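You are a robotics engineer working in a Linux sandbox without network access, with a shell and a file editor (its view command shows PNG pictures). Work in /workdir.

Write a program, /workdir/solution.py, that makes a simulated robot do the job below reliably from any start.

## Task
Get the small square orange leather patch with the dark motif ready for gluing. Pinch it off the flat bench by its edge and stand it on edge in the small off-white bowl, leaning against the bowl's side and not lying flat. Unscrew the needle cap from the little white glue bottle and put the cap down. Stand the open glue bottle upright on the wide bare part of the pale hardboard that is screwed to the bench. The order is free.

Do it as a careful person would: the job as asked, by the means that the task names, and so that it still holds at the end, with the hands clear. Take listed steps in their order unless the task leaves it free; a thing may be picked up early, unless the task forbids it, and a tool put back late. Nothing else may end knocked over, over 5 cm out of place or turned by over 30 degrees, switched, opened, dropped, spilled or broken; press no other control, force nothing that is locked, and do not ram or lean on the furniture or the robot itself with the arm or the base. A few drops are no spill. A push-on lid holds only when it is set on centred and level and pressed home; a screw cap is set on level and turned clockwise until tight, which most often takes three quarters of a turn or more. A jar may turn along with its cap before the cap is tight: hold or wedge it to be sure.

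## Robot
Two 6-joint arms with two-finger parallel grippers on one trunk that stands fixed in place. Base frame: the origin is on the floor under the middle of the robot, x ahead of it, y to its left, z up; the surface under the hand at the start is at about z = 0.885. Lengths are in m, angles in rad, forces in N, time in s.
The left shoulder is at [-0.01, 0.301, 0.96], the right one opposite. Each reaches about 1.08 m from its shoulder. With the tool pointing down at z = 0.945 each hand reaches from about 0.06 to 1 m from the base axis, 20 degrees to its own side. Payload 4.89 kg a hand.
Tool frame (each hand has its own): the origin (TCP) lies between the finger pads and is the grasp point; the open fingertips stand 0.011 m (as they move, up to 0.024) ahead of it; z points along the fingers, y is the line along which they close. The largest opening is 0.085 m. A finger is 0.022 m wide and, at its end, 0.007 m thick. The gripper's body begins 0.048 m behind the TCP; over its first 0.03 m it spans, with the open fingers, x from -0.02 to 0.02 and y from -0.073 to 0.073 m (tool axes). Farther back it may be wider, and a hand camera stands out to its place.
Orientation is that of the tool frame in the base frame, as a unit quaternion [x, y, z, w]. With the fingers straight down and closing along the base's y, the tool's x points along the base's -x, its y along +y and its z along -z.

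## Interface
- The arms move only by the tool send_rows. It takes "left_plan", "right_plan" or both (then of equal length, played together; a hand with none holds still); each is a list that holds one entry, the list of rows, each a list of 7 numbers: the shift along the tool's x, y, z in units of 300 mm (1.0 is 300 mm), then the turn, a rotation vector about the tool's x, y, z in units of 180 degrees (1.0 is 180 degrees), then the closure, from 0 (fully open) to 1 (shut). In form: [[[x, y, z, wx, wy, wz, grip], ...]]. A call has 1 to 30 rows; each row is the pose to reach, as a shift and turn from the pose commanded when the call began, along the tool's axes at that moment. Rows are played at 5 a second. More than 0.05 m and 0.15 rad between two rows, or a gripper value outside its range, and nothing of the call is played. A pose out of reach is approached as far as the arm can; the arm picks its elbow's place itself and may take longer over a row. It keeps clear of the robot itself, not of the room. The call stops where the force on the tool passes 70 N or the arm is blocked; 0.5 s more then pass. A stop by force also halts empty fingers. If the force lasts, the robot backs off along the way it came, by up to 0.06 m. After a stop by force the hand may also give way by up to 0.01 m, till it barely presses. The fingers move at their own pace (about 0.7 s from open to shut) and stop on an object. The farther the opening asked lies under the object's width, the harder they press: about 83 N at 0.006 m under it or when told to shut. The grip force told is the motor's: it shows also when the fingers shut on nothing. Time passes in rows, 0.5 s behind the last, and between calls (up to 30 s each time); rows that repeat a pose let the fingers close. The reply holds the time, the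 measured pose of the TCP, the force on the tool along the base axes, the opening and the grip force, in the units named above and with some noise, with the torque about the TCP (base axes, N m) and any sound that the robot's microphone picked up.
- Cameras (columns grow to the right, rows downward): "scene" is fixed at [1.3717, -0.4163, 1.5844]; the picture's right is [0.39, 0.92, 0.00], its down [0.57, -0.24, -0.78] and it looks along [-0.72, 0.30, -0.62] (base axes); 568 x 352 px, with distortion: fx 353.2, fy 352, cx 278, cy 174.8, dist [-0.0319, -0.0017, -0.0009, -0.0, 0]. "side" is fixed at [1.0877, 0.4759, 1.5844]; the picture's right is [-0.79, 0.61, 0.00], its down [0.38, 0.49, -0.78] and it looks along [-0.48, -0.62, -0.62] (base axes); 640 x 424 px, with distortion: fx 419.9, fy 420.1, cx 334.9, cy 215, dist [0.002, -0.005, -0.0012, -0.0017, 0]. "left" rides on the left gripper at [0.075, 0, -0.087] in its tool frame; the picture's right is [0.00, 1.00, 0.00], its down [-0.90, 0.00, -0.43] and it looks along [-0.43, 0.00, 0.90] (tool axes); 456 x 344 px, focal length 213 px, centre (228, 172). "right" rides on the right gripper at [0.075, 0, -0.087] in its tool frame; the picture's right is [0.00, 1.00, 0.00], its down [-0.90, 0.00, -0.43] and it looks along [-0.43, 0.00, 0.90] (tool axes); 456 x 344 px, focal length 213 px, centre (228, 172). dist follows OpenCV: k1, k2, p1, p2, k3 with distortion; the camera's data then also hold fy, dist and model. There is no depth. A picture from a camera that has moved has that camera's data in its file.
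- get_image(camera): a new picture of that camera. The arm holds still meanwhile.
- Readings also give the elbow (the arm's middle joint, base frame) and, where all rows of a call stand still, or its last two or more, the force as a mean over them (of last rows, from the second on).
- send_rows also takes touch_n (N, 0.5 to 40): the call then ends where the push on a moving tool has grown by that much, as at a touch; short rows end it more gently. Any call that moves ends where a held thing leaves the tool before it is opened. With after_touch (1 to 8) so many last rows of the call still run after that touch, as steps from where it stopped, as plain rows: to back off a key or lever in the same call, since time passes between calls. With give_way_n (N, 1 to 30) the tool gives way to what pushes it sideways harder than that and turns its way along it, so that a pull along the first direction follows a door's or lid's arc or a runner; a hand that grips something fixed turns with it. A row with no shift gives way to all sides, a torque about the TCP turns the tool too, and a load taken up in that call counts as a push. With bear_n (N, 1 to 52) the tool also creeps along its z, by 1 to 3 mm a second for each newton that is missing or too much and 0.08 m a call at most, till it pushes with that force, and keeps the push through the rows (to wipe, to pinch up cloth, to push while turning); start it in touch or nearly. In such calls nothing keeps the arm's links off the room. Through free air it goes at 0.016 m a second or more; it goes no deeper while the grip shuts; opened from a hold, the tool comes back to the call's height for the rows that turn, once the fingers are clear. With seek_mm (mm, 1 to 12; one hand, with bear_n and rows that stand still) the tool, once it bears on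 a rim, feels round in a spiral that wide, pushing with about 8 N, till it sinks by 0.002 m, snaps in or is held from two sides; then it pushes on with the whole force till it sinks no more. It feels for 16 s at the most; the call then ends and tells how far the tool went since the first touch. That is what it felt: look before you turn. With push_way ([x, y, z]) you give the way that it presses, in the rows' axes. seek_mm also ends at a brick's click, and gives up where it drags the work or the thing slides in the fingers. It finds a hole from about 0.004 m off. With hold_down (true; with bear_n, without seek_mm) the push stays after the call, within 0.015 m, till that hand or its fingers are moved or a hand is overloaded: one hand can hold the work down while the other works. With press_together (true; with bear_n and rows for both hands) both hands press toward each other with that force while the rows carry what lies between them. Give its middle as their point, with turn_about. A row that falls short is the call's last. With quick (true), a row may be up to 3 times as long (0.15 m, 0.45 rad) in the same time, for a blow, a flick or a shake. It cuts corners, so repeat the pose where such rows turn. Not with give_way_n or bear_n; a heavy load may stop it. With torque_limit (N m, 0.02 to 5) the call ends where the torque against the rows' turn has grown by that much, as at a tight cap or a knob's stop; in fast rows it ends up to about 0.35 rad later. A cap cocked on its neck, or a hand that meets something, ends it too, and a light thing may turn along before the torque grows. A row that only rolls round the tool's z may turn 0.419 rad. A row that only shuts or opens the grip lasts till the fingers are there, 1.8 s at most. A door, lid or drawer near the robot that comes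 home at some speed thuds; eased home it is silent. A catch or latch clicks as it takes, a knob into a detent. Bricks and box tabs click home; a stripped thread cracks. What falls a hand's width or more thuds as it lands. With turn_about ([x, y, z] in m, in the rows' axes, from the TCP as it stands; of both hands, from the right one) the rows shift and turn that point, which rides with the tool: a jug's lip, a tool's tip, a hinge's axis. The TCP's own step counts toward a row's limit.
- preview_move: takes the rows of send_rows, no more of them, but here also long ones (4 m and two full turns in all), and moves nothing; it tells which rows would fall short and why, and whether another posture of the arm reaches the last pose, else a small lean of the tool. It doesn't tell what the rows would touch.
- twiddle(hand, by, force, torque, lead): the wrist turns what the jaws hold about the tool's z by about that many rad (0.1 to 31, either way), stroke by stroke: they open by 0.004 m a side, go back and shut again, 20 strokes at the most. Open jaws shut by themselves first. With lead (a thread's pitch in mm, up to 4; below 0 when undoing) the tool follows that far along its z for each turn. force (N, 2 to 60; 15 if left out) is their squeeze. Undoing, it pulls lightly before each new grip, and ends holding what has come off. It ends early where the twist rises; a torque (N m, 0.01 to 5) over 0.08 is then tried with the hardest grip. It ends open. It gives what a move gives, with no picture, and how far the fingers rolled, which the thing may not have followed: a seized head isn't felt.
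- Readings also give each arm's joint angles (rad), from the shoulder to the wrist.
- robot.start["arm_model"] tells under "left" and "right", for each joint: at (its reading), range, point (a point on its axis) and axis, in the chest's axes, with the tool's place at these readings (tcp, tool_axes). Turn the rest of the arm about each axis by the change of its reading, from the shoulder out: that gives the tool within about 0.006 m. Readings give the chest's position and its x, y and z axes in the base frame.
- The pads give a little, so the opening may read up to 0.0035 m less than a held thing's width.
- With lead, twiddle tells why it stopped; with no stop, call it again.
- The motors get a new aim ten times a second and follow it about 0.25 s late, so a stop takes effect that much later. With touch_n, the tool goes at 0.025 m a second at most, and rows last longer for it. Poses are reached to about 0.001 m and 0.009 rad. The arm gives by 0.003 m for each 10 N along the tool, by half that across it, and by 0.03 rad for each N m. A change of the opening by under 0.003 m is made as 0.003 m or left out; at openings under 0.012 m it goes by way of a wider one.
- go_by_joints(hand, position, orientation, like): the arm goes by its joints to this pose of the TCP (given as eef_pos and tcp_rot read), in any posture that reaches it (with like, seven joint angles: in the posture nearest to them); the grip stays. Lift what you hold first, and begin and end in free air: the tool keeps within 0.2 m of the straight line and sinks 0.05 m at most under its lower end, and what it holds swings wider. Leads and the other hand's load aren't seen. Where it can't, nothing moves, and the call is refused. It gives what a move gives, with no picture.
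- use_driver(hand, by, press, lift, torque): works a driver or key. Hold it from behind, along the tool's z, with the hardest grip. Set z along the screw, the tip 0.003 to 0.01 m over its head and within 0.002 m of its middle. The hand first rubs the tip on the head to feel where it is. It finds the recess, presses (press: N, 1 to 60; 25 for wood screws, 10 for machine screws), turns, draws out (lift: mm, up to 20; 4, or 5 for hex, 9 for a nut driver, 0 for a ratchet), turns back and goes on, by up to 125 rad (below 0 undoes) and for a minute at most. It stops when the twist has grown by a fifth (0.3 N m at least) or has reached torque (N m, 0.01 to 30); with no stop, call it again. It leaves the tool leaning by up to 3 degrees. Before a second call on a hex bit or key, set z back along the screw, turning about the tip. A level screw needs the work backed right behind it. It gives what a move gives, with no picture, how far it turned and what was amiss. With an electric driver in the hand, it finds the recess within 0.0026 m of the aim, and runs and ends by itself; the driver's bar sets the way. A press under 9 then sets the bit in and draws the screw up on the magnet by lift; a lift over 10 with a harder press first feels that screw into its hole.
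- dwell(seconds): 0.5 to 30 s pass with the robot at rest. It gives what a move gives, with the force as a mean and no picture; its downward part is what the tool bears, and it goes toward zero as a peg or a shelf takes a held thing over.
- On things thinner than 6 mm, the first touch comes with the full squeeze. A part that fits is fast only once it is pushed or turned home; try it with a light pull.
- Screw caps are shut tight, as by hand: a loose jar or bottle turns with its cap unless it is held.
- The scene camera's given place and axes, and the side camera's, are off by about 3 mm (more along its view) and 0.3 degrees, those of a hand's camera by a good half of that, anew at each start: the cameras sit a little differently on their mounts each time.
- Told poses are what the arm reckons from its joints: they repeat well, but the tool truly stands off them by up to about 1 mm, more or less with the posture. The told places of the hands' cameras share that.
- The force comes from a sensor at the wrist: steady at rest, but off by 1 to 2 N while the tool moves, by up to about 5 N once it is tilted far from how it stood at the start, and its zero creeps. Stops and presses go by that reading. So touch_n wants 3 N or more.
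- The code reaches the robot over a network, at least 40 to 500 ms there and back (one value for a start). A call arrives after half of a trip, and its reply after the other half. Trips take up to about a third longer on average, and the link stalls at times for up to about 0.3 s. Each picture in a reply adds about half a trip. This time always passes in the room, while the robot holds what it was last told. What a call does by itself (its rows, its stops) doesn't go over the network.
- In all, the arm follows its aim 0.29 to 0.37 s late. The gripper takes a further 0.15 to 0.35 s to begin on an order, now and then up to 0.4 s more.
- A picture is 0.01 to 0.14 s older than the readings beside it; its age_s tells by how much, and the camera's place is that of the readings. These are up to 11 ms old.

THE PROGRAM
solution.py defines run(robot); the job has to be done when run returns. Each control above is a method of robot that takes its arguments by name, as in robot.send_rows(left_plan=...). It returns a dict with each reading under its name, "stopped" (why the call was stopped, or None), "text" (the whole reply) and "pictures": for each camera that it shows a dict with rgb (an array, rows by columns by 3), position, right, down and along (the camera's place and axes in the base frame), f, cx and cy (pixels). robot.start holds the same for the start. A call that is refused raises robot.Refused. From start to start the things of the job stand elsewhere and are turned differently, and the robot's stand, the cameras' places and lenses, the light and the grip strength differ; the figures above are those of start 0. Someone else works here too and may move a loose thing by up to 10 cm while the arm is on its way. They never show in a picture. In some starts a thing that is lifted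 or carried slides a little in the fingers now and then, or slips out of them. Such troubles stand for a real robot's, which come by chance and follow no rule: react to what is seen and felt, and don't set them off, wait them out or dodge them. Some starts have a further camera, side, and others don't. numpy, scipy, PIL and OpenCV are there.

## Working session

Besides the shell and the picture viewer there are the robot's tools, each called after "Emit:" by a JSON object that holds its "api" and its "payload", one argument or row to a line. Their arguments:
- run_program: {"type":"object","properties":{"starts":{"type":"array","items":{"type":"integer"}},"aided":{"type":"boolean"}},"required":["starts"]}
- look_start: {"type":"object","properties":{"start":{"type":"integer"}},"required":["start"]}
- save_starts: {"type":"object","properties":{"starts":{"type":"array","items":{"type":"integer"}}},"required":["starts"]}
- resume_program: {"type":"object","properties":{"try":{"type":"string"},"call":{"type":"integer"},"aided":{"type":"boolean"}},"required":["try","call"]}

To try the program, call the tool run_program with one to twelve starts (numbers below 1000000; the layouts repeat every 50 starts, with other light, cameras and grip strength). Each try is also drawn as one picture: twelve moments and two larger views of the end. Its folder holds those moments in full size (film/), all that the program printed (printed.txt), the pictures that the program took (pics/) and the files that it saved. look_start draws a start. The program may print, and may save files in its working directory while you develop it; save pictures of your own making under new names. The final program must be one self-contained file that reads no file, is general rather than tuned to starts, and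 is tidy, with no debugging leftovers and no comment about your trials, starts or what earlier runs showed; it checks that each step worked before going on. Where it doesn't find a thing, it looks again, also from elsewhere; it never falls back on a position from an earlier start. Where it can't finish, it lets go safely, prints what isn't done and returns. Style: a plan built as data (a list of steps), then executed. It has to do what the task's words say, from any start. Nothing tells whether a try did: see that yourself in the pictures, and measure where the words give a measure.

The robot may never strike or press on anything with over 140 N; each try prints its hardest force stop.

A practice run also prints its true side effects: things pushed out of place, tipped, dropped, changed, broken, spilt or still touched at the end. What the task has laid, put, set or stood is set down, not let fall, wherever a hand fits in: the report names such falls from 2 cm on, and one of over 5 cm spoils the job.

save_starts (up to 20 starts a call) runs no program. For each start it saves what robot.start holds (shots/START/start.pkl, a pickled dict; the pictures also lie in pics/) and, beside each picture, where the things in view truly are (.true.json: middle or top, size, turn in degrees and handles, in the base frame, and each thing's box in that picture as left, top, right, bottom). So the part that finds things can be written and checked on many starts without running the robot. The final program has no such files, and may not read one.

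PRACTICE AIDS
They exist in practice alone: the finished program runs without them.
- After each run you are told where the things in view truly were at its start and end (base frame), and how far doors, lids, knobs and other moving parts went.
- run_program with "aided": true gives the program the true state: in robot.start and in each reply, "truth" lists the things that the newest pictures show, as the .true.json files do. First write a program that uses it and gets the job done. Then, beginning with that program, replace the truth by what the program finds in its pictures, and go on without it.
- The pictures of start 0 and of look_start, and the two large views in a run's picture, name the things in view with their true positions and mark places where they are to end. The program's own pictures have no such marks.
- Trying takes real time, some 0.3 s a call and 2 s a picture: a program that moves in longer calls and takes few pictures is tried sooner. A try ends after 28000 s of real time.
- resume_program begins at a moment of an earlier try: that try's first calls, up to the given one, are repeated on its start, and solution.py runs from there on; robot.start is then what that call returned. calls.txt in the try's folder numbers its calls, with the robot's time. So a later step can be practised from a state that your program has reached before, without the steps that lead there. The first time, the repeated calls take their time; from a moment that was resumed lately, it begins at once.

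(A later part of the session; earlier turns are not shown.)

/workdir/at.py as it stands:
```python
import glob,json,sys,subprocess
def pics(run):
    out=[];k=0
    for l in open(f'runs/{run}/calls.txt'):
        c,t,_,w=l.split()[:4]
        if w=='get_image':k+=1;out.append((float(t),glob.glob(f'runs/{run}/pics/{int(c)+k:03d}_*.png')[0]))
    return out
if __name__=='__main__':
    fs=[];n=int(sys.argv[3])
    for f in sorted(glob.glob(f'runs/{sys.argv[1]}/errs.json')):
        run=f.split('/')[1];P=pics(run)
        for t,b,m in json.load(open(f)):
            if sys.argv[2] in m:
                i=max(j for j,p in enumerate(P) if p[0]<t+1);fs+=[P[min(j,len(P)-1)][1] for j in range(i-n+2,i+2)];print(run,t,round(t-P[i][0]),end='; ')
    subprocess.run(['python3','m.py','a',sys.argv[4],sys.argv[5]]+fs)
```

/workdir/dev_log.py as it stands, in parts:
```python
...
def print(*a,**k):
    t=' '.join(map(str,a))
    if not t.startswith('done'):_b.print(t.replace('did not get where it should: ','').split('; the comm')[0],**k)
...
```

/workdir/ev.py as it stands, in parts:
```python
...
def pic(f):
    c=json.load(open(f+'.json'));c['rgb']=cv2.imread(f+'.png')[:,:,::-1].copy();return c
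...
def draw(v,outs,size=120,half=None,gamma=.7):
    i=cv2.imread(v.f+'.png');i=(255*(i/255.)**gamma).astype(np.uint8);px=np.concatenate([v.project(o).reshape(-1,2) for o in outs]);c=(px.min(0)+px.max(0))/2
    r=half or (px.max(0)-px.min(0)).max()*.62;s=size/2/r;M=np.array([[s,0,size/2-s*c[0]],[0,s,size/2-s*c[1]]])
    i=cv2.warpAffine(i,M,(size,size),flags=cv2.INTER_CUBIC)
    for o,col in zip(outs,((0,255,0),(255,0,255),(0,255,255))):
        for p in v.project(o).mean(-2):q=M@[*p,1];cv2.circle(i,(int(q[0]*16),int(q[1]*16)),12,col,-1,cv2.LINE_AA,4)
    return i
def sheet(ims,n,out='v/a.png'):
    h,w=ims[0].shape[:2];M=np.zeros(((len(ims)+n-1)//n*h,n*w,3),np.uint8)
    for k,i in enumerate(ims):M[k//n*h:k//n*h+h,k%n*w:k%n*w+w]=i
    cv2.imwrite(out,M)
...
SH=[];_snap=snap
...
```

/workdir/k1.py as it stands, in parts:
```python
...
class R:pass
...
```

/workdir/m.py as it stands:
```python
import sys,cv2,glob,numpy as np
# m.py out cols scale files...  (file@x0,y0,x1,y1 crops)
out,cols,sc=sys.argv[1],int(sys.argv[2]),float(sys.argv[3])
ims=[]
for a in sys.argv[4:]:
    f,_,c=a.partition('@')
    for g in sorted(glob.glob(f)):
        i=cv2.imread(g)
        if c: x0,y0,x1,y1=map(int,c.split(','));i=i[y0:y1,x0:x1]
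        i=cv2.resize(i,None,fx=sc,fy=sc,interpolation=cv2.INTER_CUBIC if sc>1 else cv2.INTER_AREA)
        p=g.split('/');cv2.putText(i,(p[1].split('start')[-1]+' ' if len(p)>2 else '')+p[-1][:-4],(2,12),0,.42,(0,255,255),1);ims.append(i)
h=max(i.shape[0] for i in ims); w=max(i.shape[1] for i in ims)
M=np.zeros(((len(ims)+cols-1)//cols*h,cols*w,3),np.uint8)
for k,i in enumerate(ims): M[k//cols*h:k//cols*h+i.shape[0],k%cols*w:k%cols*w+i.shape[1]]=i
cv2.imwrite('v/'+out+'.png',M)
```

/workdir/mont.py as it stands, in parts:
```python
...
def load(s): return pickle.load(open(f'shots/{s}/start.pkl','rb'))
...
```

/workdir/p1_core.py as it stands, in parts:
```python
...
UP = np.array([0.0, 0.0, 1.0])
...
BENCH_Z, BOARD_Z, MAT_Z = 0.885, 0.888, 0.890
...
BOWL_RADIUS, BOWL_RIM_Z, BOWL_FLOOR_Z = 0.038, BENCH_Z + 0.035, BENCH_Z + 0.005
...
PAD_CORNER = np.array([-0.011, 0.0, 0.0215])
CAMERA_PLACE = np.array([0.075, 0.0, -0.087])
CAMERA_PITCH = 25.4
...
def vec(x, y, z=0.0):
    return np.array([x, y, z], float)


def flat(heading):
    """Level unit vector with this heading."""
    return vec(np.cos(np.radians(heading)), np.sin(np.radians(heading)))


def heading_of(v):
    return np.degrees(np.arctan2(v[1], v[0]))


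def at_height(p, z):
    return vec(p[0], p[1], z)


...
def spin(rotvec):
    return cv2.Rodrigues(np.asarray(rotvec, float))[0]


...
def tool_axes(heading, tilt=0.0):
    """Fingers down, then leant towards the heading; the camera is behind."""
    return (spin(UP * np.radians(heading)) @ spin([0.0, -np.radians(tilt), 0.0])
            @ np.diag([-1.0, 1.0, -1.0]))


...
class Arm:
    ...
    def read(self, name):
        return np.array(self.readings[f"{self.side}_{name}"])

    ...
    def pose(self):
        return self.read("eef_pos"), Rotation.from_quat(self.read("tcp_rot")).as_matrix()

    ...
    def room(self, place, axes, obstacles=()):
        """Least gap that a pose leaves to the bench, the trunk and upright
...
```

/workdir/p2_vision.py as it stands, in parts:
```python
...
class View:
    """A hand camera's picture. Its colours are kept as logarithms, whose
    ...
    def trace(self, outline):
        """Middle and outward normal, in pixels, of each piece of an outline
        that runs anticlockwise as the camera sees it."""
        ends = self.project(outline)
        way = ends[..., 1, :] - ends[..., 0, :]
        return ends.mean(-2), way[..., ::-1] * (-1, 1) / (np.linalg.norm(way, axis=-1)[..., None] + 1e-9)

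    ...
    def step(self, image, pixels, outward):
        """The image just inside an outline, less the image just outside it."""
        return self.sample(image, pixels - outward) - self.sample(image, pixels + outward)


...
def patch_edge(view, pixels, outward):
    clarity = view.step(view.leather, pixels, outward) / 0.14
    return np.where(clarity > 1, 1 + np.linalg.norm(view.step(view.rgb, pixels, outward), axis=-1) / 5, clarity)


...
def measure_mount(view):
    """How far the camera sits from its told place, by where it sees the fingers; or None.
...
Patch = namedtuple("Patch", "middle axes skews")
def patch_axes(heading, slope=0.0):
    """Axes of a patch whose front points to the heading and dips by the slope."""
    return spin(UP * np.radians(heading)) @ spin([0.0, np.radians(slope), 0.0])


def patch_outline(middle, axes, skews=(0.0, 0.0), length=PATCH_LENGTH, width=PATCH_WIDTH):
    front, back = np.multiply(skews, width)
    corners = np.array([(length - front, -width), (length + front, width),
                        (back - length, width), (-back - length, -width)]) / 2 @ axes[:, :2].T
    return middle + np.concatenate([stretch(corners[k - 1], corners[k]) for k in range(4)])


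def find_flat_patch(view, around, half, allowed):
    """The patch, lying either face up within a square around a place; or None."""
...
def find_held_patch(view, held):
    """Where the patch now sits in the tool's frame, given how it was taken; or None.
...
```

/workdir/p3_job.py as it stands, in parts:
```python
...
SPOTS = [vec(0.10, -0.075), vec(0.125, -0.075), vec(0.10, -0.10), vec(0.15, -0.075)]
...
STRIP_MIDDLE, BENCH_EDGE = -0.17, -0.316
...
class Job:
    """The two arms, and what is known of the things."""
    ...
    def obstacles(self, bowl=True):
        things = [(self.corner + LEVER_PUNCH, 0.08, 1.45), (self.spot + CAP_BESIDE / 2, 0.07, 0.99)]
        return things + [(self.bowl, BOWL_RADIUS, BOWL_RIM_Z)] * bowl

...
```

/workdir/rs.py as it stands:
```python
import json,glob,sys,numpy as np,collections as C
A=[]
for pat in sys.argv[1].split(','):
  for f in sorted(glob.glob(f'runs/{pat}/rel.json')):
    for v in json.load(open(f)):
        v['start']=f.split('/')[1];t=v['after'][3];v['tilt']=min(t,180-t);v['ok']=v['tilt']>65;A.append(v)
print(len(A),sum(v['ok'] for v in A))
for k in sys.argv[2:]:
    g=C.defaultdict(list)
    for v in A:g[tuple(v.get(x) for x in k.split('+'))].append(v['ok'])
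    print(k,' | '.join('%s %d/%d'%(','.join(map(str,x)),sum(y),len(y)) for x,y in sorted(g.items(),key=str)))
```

View /workdir/v/a.png

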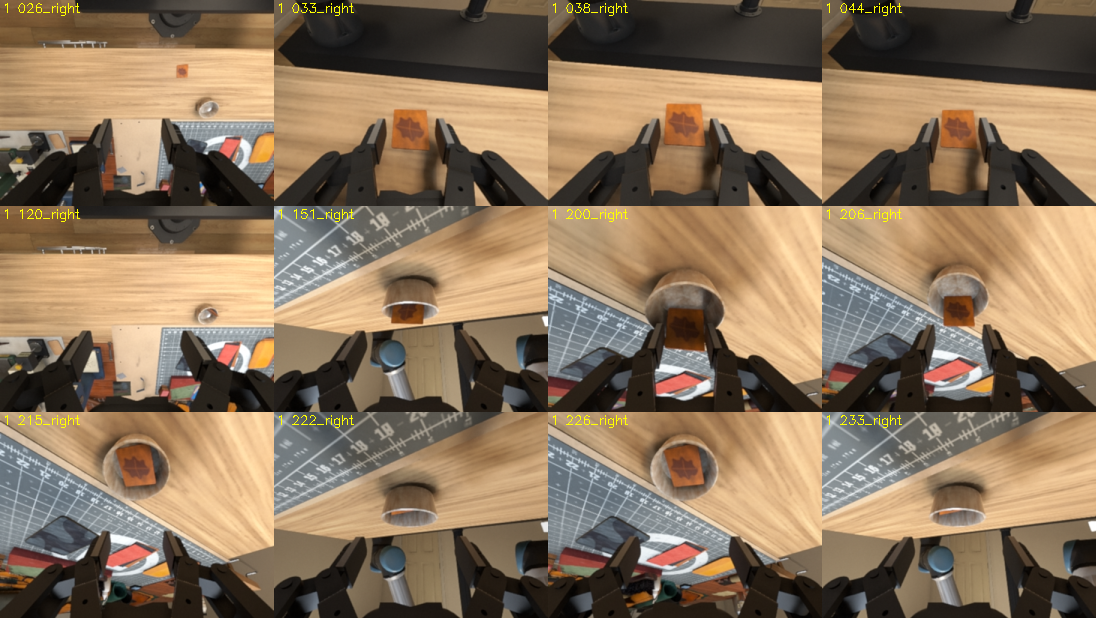

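```bash
cd /workdir && grep -c get_image runs/036_start1/calls.txt; ls runs/036_start1/pics/*.png | wc -l; ls runs/036_start1/pics/*.png | sort -V | tail -2; cat runs/036_start1/pics/005_right.json | head -c 600; echo; cat ds.py
```

```text
176
180
runs/036_start1/pics/792_right.png
runs/036_start1/pics/794_right.png
{"position": [0.3289, -0.199, 1.15], "right": [-0.0026, 1.0, 0.0029], "down": [1.0, 0.0026, 0.0103], "along": [0.0103, 0.0029, -1.0], "f": 213.3, "cx": 228.0, "cy": 172.0, "age_s": 0.022}
import json,glob,cv2,numpy as np,os
def run(d):
    L=json.load(open(f'runs/{d}/log.json'));fs=sorted(f for f in glob.glob(f'runs/{d}/pics/*.png') if not os.path.basename(f).startswith('000_'))
    for l,f in zip(L,fs): l['f']=f[:-4];l['run']=d
    return L[:len(fs)]
def every(pat='01[5-9]_*'):
    return [l for d in sorted(glob.glob('runs/'+pat)) if os.path.exists(d+'/log.json') for l in run(os.path.basename(d))]
```

```bash
cd /workdir && python3 - <<'P'
s=open('at.py').read()
s=s.replace("    out=[];k=0\n","    out=[];k=0;fs=sorted((f for f in glob.glob(f'runs/{run}/pics/*.png') if '/000_' not in f),key=lambda f:int(f.split('/')[-1].split('_')[0]))\n")
s=s.replace("k+=1;out.append((float(t),glob.glob(f'runs/{run}/pics/{int(c)+k:03d}_*.png')[0]))","out.append((float(t),fs[min(k,len(fs)-1)]));k+=1")
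open('at.py','w').write(s)
P
python3 at.py '036_*' 'did not get' 2 6 0.42
```

```text
036_start1 398 21; 036_start11 1137 11; 036_start13 357 4; 036_start13 501 5; 036_start13 741 25; 036_start14 199 16; 036_start20 1032 16; 036_start24 467 7; 036_start5 124 16; 036_start6 544 5; 
```

View /workdir/v/a.png

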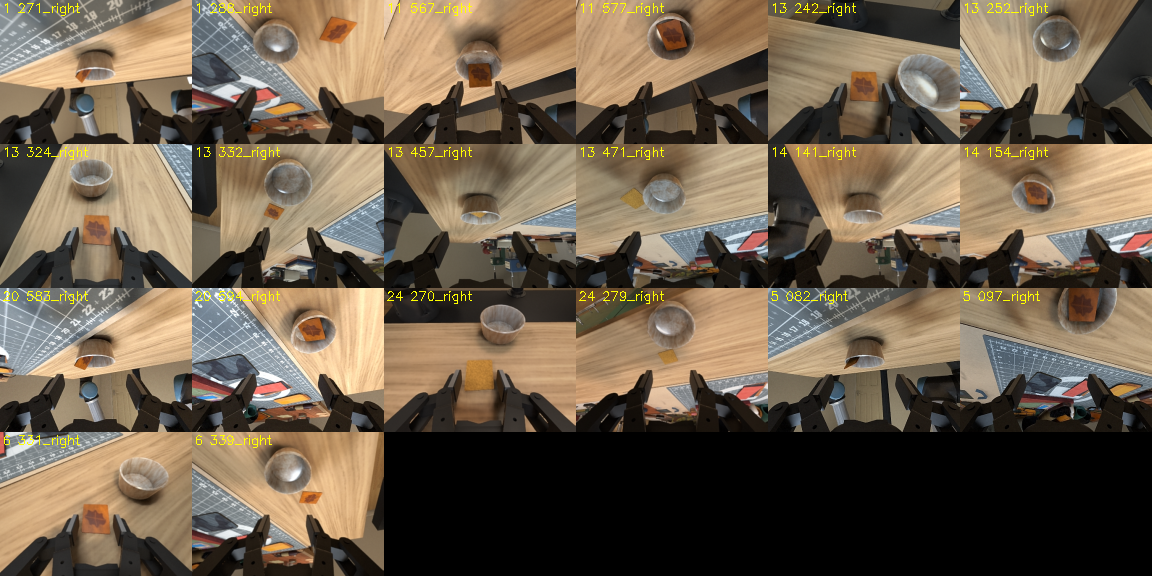

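```bash
cd /workdir; cat k1.py; cat k3.py | head -30; python3 - <<'P'
import json,glob
for s in range(40):
    T={}
    for f in glob.glob(f'/workdir/shots/{s}/**/*.true.json',recursive=True):
        d=json.load(open(f));d=d if isinstance(d,list) else d.get('things',d)
        for t in d:T[t['name']]=t
    h=T['bare hardboard'];c=(h.get('top') or h.get('centre'))
    print(s,c[:2],T['dye dish']['centre'][:2],end=' | ')
P
```

```text
import pickle,json,glob
exec(open('p1_core.py').read())
np.set_printoptions(precision=3,suppress=True,linewidth=170)
class R:pass
def arms(s):
    r=R();r.start=pickle.load(open(f'shots/{s}/start.pkl','rb'));rd=dict(r.start)
    return Arm(r,'left',rd),Arm(r,'right',rd)
if __name__=='__main__':
    L,Rr=arms(7)
    for a in(L,Rr):
        print(a.side,a.rest,'\n',a.points,'\n',a.pivots,'\n',a.limits.T)
    for p,ax in(((0.347,-0.4856,1.2825),tool_axes(0)),((0.369,-.503,.983),tool_axes(90))):
        q=Rr.solve(np.array(p),ax);print(q,Rr.forward(q)[2][:3],Rr.forward(q)[3][1])
from k1 import *
exec(open('p2_vision.py').read());exec(open('p3_job.py').read())
r=R();r.start=pickle.load(open('shots/7/start.pkl','rb'));job=Job(r)
for side,x,y in LOOKOUTS:print(side,x,y,getattr(job,side).solve(vec(x,y,1.28),tool_axes(0)) is not None,end='; ')
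for a in job.arms:print(a.solve(a.base + vec(0.34, 0.04 * np.sign(a.base[1]), 0.24),tool_axes(0)))
for cx in(.49,.54,.59):
    job.corner=vec(cx,-.27,MAT_Z);job.spot=job.corner+SPOTS[0]
    for a in job.arms:a.bench_edge=cx+BENCH_EDGE
    print('corner',cx)
    for x in np.arange(cx-.26,cx-.03,.05):
        row=''
        for y in np.arange(-.6,.31,.05):
            job.bowl=vec(x,y,BOWL_RIM_Z);row+=' %2d/%-2d'%tuple(len(lean_headings(job,a)) for a in job.arms)
        print('%.2f'%x,row)
    print([job.left.room(at_height(job.corner+o,.95)-flat(max(job.left.bearing(job.corner+o)-5,-58))*.008,tool_axes(max(job.left.bearing(job.corner+o)-5,-58),45)).round(3) for o in BARE_ROUTE+[SPOTS[0]]],job.left.bearing(job.spot))
0 [0.76, -0.425] [0.361, -0.402] | 1 [0.76, -0.325] [0.513, -0.044] | 2 [0.71, -0.375] [0.452, -0.217] | 3 [0.76, -0.375] [0.384, -0.473] | 4 [0.71, -0.325] [0.394, -0.032] | 5 [0.71, -0.375] [0.456, -0.138] | 6 [0.76, -0.375] [0.47, -0.086] | 7 [0.66, -0.375] [0.381, -0.46] | 8 [0.71, -0.425] [0.383, -0.358] | 9 [0.71, -0.325] [0.492, -0.055] | 10 [0.76, -0.375] [0.457, -0.451] | 11 [0.71, -0.375] [0.488, -0.234] | 12 [0.71, -0.325] [0.399, -0.403] | 13 [0.71, -0.425] [0.34, -0.198] | 14 [0.66, -0.375] [0.277, -0.161] | 15 [0.71, -0.325] [0.325, -0.372] | 16 [0.71, -0.375] [0.359, -0.275] | 17 [0.71, -0.375] [0.461, -0.396] | 18 [0.71, -0.425] [0.378, -0.506] | 19 [0.76, -0.375] [0.324, -0.329] | 20 [0.71, -0.375] [0.478, -0.154] | 21 [0.71, -0.325] [0.323, -0.406] | 22 [0.71, -0.425] [0.384, -0.364] | 23 [0.71, -0.425] [0.341, -0.476] | 24 [0.71, -0.375] [0.283, -0.156] | 25 [0.71, -0.325] [0.44, -0.155] | 26 [0.71, -0.275] [0.329, -0.332] | 27 [0.76, -0.425] [0.512, -0.374] | 28 [0.76, -0.375] [0.457, -0.338] | 29 [0.71, -0.375] [0.293, -0.246] | 30 [0.71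, -0.375] [0.428, -0.071] | 31 [0.71, -0.325] [0.346, -0.34] | 32 [0.66, -0.375] [0.316, -0.436] | 33 [0.71, -0.325] [0.441, -0.127] | 34 [0.71, -0.375] [0.441, -0.111] | 35 [0.76, -0.425] [0.43, -0.072] | 36 [0.76, -0.375] [0.35, -0.364] | 37 [0.66, -0.375] [0.314, -0.346] | 38 [0.71, -0.375] [0.349, -0.218] | 39 [0.71, -0.325] [0.302, -0.015] | 
```

```bash
cd /workdir && cat > k4.py <<'P'
from k1 import *
exec(open('p2_vision.py').read());exec(open('p3_job.py').read())
def setup(s):
    T={}
    for f in glob.glob(f'/workdir/shots/{s}/**/*.true.json',recursive=True):
        d=json.load(open(f));d=d if isinstance(d,list) else d.get('things',d)
        for t in d:T[t['name']]=t
    r=R();r.start=pickle.load(open(f'shots/{s}/start.pkl','rb'));job=Job(r);h=T['bare hardboard']
    job.corner=at_height(np.array(h.get('top') or h.get('centre'))+vec(-.17,.10),MAT_Z);job.spot=job.corner+SPOTS[0]
    for a in job.arms:a.bench_edge=job.corner[0]+BENCH_EDGE
    job.bowl=at_height(T['dye dish']['centre'],BOWL_RIM_Z);job.T=T
    return job
if __name__=='__main__':
  for s in (7,18,32):
    job=setup(s);g=job.bowl
    for a in job.arms:
      for tilt,up in((45,0),(25,0),(0,0),(-40,.02),(-72,.02)):
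        print(s,a.side[0],'%3d'%tilt,' '.join('%3d'%max(-99,1e3*a.room(g+UP*up,tool_axes(h,tilt),job.obstacles(bowl=False))) for h in range(0,360,15)))
P
python3 k4.py
```

```text
7 r  45 -99 -99 -99 -99 -99 -99 -99 -99 -99 -99 -99 -99  63  52  52  61  75  65  36 -99 -99 -99 -99 -99
7 r  25 -99 -99 -99 -99 -99 -99 -99 -99 -99 103 -99 103  81  67  66  77  78  65  38   8 -99 -99 -99 -99
7 r   0  49  49  49  49  49  49  49  49  49  49 -99  49  49  49  49  49  49  49  49  49  49  49  49  49
7 r -40  80  71  71  78  93  73  51   9 -99 -99 -99 -99 -99 -99 -99 -99 -99 -99 -99 -99 -99 103 103  96
7 r -72  22  -3  -5  18  38  38  38 -99 -99 -99 -99 -99 -99 -99 -99 -99 -99 -99 -99 -99 -99 -99  17  17
7 l  45 -55 -99 -99 -99 -99 -99 -99 -99 -99 -99 -99 -99 -99 -99 -99  17   6  -6 -20 -30 -55 -55 -55 -55
7 l  25 -99 -99 -99 -99 -99 -99 -99 -99 -99 -99 -99 -99 -99 -99 -99  11   0 -12 -20 -40 -55 -55 -55 -55
7 l   0 -99 -99 -99 -99 -99 -99 -99 -99 -99 -99 -99 -99 -99 -99 -99 -99 -99 -99 -99 -99 -99 -99 -99 -99
7 l -40 -99 -99 -99  14   6  -8 -20 -32 -99 -55 -55 -55 -55 -99 -99 -99 -99 -99 -99 -99 -99 -99 -99 -99
7 l -72 -99 -99 -99  13   1 -17 -22 -99 -99 -99 -55 -55 -55 -99 -99 -99 -99 -99 -99 -99 -99 -99 -99 -99
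18 r  45 -99 -99 -99 -99 -99 -99  75  75  75 -99 -99  75  75  75  75  75  75  51  23 -99 -99 -99 -99 -99
18 r  25 -99 -99 -99 -99  46  76  89  99 103 -99 -99 103 103 103 100  86  72  58  28   0 -99 -99 -99 -99
18 r   0  55  55  55  55  55  55  55  55  55 -99  55  55  55  55  55  55  55  55  55  55  55  55  55  55
18 r -40 103 103 103 103  87  62  33 -99 -99 -99 -99 -99 -99 -99 -99 -99 -99 -99 103 103 103 103 103 103
18 r -72  38  38  38  38  38  38  17 -99 -99 -99 -99 -99 -99 -99 -99 -99 -99 -99 -99  38  38  38  38  38
18 l  45 -99 -99 -99 -99 -99 -99 -99 -99 -99 -99 -99 -99 -99 -99 -99 -99   6  -8 -20 -50 -55 -55 -55 -55
18 l  25 -99 -99 -99 -99 -99 -99 -99 -99 -99 -99 -99 -99 -99 -99 -99 -99 -99 -15 -36 -55 -55 -55 -99 -99
18 l   0 -99 -99 -99 -99 -99 -99 -99 -99 -99 -99 -99 -99 -99 -99 -99 -99 -99 -99 -99 -99 -99 -99 -99 -99
18 l -40 -99 -99 -99 -99   4  -9 -20 -51 -99 -55 -55 -99 -99 -99 -99 -99 -99 -99 -99 -99 -99 -99 -99 -99
18 l -72 -99 -99 -99  18  -2 -18 -23 -99 -99 -99 -55 -55 -99 -99 -99 -99 -99 -99 -99 -99 -99 -99 -99 -99
32 r  45 -99 -99 -99 -99 -99 -99 -99 -99 -99 -99 -99 -99  75  75  75  75  69  49 -99 -99 -99 -99 -99 -99
32 r  25 -99 -99 -99 -99 -99 -99 -99 -99 -99 -99 -99  90  89  86  78  61  39  12 -99 -99 -99 -99 -99 -99
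32 r   0   7   7   7   7   7   7   7   7   7   7 -99   7   7   7   7   7   7   7   7   7   7   7   7   7
32 r -40 103 103 103  92  78  45   1 -99 -99 -99 -99 -99 -99 -99 -99 -99 -99 -99 -99 -99 -99 -99 103 103
32 r -72  38  38  38  38  38  38  34 -99 -99 -99 -99 -99 -99 -99 -99 -99 -99 -99 -99 -99 -99 -99  38  38
32 l  45 -55 -55 -99 -99 -99 -99 -99 -99 -99 -99 -99 -99 -99 -99 -20 -22 -22 -31 -55 -55 -55 -55 -55 -55
32 l  25 -55 -55 -99 -99 -99 -99 -99 -99 -99 -99 -99 -99 -99 -99 -26 -26 -38 -52 -55 -55 -55 -55 -55 -55
32 l   0 -99 -99 -99 -99 -99 -99 -99 -99 -99 -99 -99 -99 -99 -99 -99 -99 -99 -99 -99 -99 -99 -99 -99 -99
32 l -40 -99 -99 -22 -22 -22 -35 -55 -55 -99 -55 -55 -55 -55 -99 -99 -99 -99 -99 -99 -99 -99 -99 -99 -99
32 l -72 -99 -99 -20 -20 -22 -22 -42 -99 -99 -55 -55 -55 -55 -99 -99 -99 -99 -99 -99 -99 -99 -99 -99 -99
```

```bash
cd /workdir && python3 - <<'P'
import sys;sys.argv=['x','036_*'];exec(open('rs.py').read())
for v in A:
    if not v['touched']:print(v['start'][9:],v['floor'],v['fresh'],'z%.1f'%(v['ztouch']*1e3-890),v['ftouch'],v['before'][7:9],v['before'][2:4],v['tilt'])
for fr in(True,False):
    z=np.array([v['ztouch']*1e3-890 for v in A if v['touched'] and v['fresh']==fr]);print(fr,np.percentile(z,[0,5,25,50,75,95,100]).round(1))
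f=lambda t:min(t,180-t)
for l in(10,13):
  for fl in(0,1):
    d=np.array([f(v['before'][3]) for v in A if v['lean']==l and v['fresh'] and (v['before'][3]>90)==fl]);print(l,fl,len(d),d.mean().round(1),d.std().round(1))
for b in(.012,.015):
    B=[v for v in A if v['fresh'] and v['behind']==b];print(b,len(B),np.percentile([v['slope'] for v in B],[0,10,50,90,100]).round(1),np.percentile([v['reach']*1e3 for v in B],[0,10,50,90,100]).round(1),np.percentile([v['before'][8] for v in B],[0,10,50,90,100]))
P
```

```text
237 175
1 up True z-2.7 [0.7, -0.2, 2.7] [0.0419, 8.3] [0.913, 77] 76
11 up True z-3.2 [0.0, 0.0, 0.8] [0.0422, 6.9] [0.913, 78] 76
11 up False z-3.0 [0.6, 0.5, 2.5] [0.0414, 6.8] [0.913, 101] 79
2 up False z-2.4 [0.0, 1.4, 3.0] [0.0416, 6.8] [0.913, 76] 17
20 touch False z-2.9 [0.7, 0.4, 0.5] [0.0419, 7.1] [0.913, 76] 76
20 up False z-3.1 [0.8, 1.0, 1.6] [0.0419, 6.5] [0.913, 80] 79
20 touch True z-2.4 [-0.9, 0.9, 2.0] [0.0419, 7.4] [0.914, 80] 18
20 touch False z-3.3 [0.2, 0.6, -0.2] [0.0416, 6.2] [0.913, 76] 15
5 touch False z-2.8 [0.8, 2.2, 1.4] [0.042, 7.5] [0.913, 101] 79
5 touch False z-2.7 [0.3, 2.6, 1.4] [0.042, 9.3] [0.913, 98] 15
6 up True z-3.3 [0.1, 0.3, 1.0] [0.0416, 5.7] [0.913, 103] 77
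6 touch True z-3.6 [0.7, -0.2, -0.2] [0.0421, 7.5] [0.914, 80] 80
6 up False z-4.1 [0.8, 0.3, -0.1] [0.0421, 6.7] [0.913, 78] 77
6 up True z-3.3 [-0.1, -0.2, 0.0] [0.0421, 7.2] [0.914, 79] 47
6 touch False z-4.3 [0.7, 0.2, 0.2] [0.0421, 3.6] [0.913, 78] 15
6 touch False z-3.7 [0.6, -0.2, 1.0] [0.0421, 7.0] [0.914, 100] 16
True [-3.6 -3.  -2.3 -1.9 -1.4 -0.4  2. ]
False [-4.2 -3.2 -2.6 -2.2 -1.6 -1.1 -0.4]
10 0 31 79.3 1.2
10 1 19 80.3 1.4
13 0 37 76.8 1.4
13 1 14 73.7 16.1
0.012 43 [51.2 51.7 54.7 56.4 57.6] [35.1 36.6 37.7 38.9 39.4] [ 0.1   2.92  6.7   7.98 10.1 ]
0.015 58 [51.2 52.2 54.2 56.  56.9] [39.2 39.6 40.8 41.9 42.9] [ 2.4   5.27  7.4   8.6  78.2 ]
```

```bash
cd /workdir && python3 - <<'P'
from at import *
fs=[]
for f in sorted(glob.glob('runs/036_*/errs.json')):
    run=f.split('/')[1];P=pics(run)
    for t,b,m in json.load(open(f)):
        if 'between' in m:
            i=max(j for j,p in enumerate(P) if p[0]<t+1);fs+=[P[i-1][1]+'@128,110,328,300',P[i][1]+'@128,110,328,300']
subprocess.run(['python3','m.py','a','6','0.9']+fs)
P
```

```text
(no output)
```

View /workdir/v/a.png

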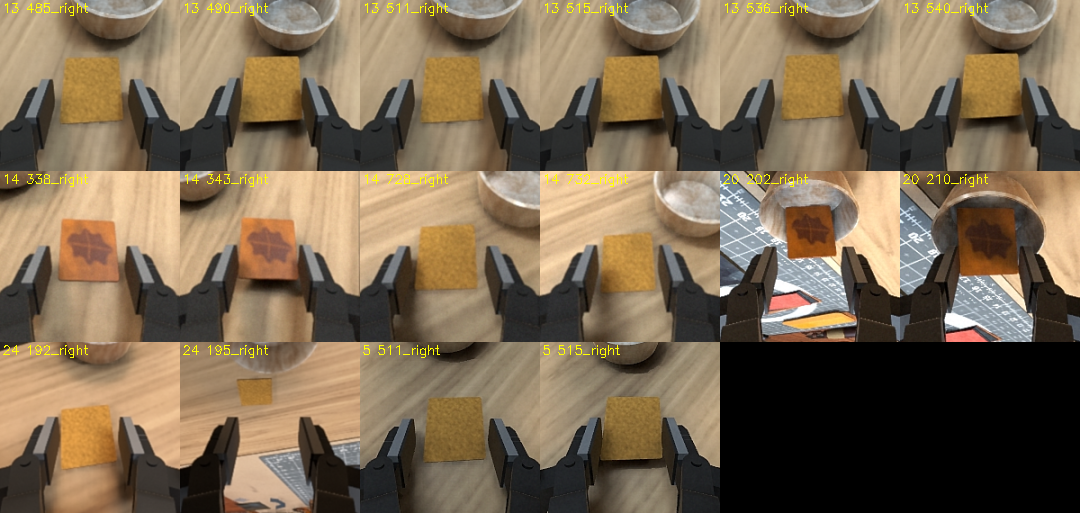

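```bash
cd /workdir && cat > h2.py <<'P'
from ev import *
exec(open('p3_job.py').read())
def fview(f,w,mount=np.zeros(3)):
    c=pic(f[:-4]);r,d,a=[np.array(c[k]) for k in('right','down','along')];p=np.radians(CAMERA_PITCH)
    R=np.c_[-d*np.cos(p)-a*np.sin(p),r,-d*np.sin(p)+a*np.cos(p)];R=Rotation.from_matrix(R).as_matrix()
    v=View(c,(np.array(c['position'])-R@CAMERA_PLACE,R),w,mount);v.f=f[:-4];return v
def mount(run):
    return measure_mount(fview(f'runs/{run}/pics/005_right.png',.05))
if __name__=='__main__':
  ims=[]
  for s,a,b in((13,485,490),(13,511,515),(13,536,540),(14,338,343),(14,728,732),(5,511,515)):
    run=f'036_start{s}';m=mount(run);v0=fview(f'runs/{run}/pics/{a}_right.png',.05,m);v=fview(f'runs/{run}/pics/{b}_right.png',.0418,m)
    hd=heading_of(-np.cross(v0.pose[1][:,1],UP));g=v0.pose[0]+v0.pose[1]@PAD_CORNER+flat(hd)*.013
    p=find_flat_patch(v0,at_height(g,BENCH_Z),.03,lambda q:np.ones(q.shape[:2],bool))
    if p.axes[:,0]@flat(hd)<0:p=Patch(p.middle,p.axes*(-1,-1,1),p.skews[::-1])
    R=v0.pose[1];held=Patch(R.T@(p.middle-v0.pose[0])*(1,0,1),R.T@patch_axes(hd),p.skews)
    r=find_held_patch(v,held);x,sh=SH[-1];print(s,b,'share %.2f'%sh,x[:3]*1e3,x[3:],np.degrees(p.skews),m*1e3)
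    sw=spin([0,np.radians(x[3]),0]);mid=PAD_CORNER+sw@(held.middle+held.axes@x[:3]-PAD_CORNER);ax=sw@held.axes@spin(UP*np.radians(x[4]))
    o=v.pose[0]+patch_outline(mid+ax[:,2]*.001,ax,p.skews)@v.pose[1].T;ims.append(draw(v,[o],200))
    px,out=v.trace(o);print('   ',np.nanmean(patch_edge(v,px,1.0*out).reshape(4,10),1),np.nanmean(v.step(v.leather,px,out).reshape(4,10),1)*10)
  sheet(ims,6)
P
python3 h2.py 2>&1 | grep -v -i warn
```

```text
13 490 share 0.62 [-0.2 -0.5 -0. ] [7.6 1. ] [-1.  -2.1] [ 2.3 -1.   2.3]
    [7.  3.2 0.9 2.4] [2.  1.9 1.2 3. ]
13 515 share 0.68 [-0.1 -0.5 -0. ] [7.3 2.2] [-1.  -1.1] [ 2.3 -1.   2.3]
    [7.2 3.7 0.8 2.3] [2.1 2.  1.2 3.1]
13 540 share 0.57 [-0.2  0.2  0. ] [8.3 1.5] [-1.6 -0.6] [ 2.3 -1.   2.3]
    [8.6 2.5 0.7 2.5] [2.2 1.8 0.9 2.4]
14 343 share 0.72 [ 0.9  0.8 -0. ] [ 1.  -0.8] [2.4 1.6] [-0.2  1.1  0.8]
    [ 9.1 11.5  7.6  4.4] [2.7 2.9 2.5 2.8]
14 732 share 0.65 [-3.4 -2.  -0. ] [-12.3   2.2] [-2.5 -0.9] [-0.2  1.1  0.8]
    [-0.1  8.8  7.4  5. ] [-0.1  1.8  2.4  1.4]
5 515 share 0.57 [-2.1 -1.3  0. ] [13.5  0.7] [-0.6 -2.9] [ 1.7 -1.3  0.3]
    [0.5 7.1 4.5 1.8] [0.7 1.9 1.5 1.1]
```

View /workdir/v/a.png

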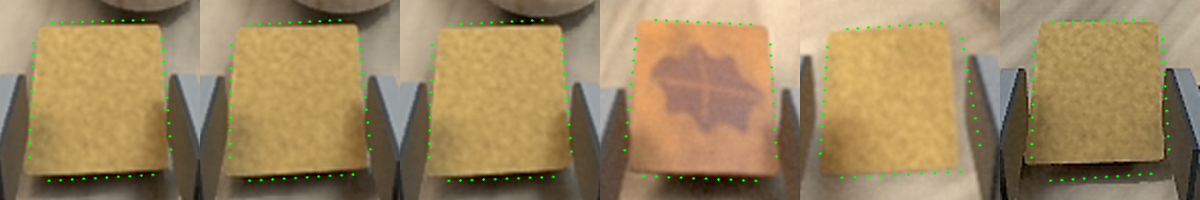

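```bash
cd /workdir && python3 - <<'P'
import sys;sys.argv=['x','036_*'];exec(open('rs.py').read())
f=lambda t:min(t,180-t)
for fl in(0,1):
    B=[v for v in A if v['fresh'] and (v['before'][3]>90)==fl and f(v['before'][3])>60]
    x=np.array([v['slope']-55 for v in B]);y=np.array([f(v['before'][3])-(90-v['lean']) for v in B])
    print(fl,len(B),'measured',x.mean().round(1),x.std().round(1),'error',y.mean().round(1),y.std().round(1),'true in hand',(x+y).mean().round(1),(x+y).std().round(1),np.sort(x+y).round(0)[[0,1,2,-3,-2,-1]],'fit',np.polyfit(x,y,1).round(2))
P
python3 - <<'P'
import cv2,numpy as np
o=[]
for s,b in((13,490),(13,485),(5,515),(14,343),(13,497)):
    import glob
    g=glob.glob(f'/workdir/runs/036_start{s}/pics/{b}_*.png')
    if not g:continue
    i=cv2.imread(g[0])[160:250,183:273];o.append(cv2.resize((255*(i/255.)**.7).astype(np.uint8),None,fx=3,fy=3,interpolation=cv2.INTER_NEAREST))
cv2.imwrite('/workdir/v/a.png',np.hstack(o))
P
```

```text
237 175
0 68 measured -0.2 1.3 error -0.4 1.4 true in hand -0.7 0.8 [-5. -2. -2.  0.  1.  1.] fit [-0.82 -0.63]
1 32 measured -1.9 1.3 error 0.6 1.5 true in hand -1.2 1.3 [-5. -5. -4. -0.  0.  0.] fit [-0.64 -0.57]
```

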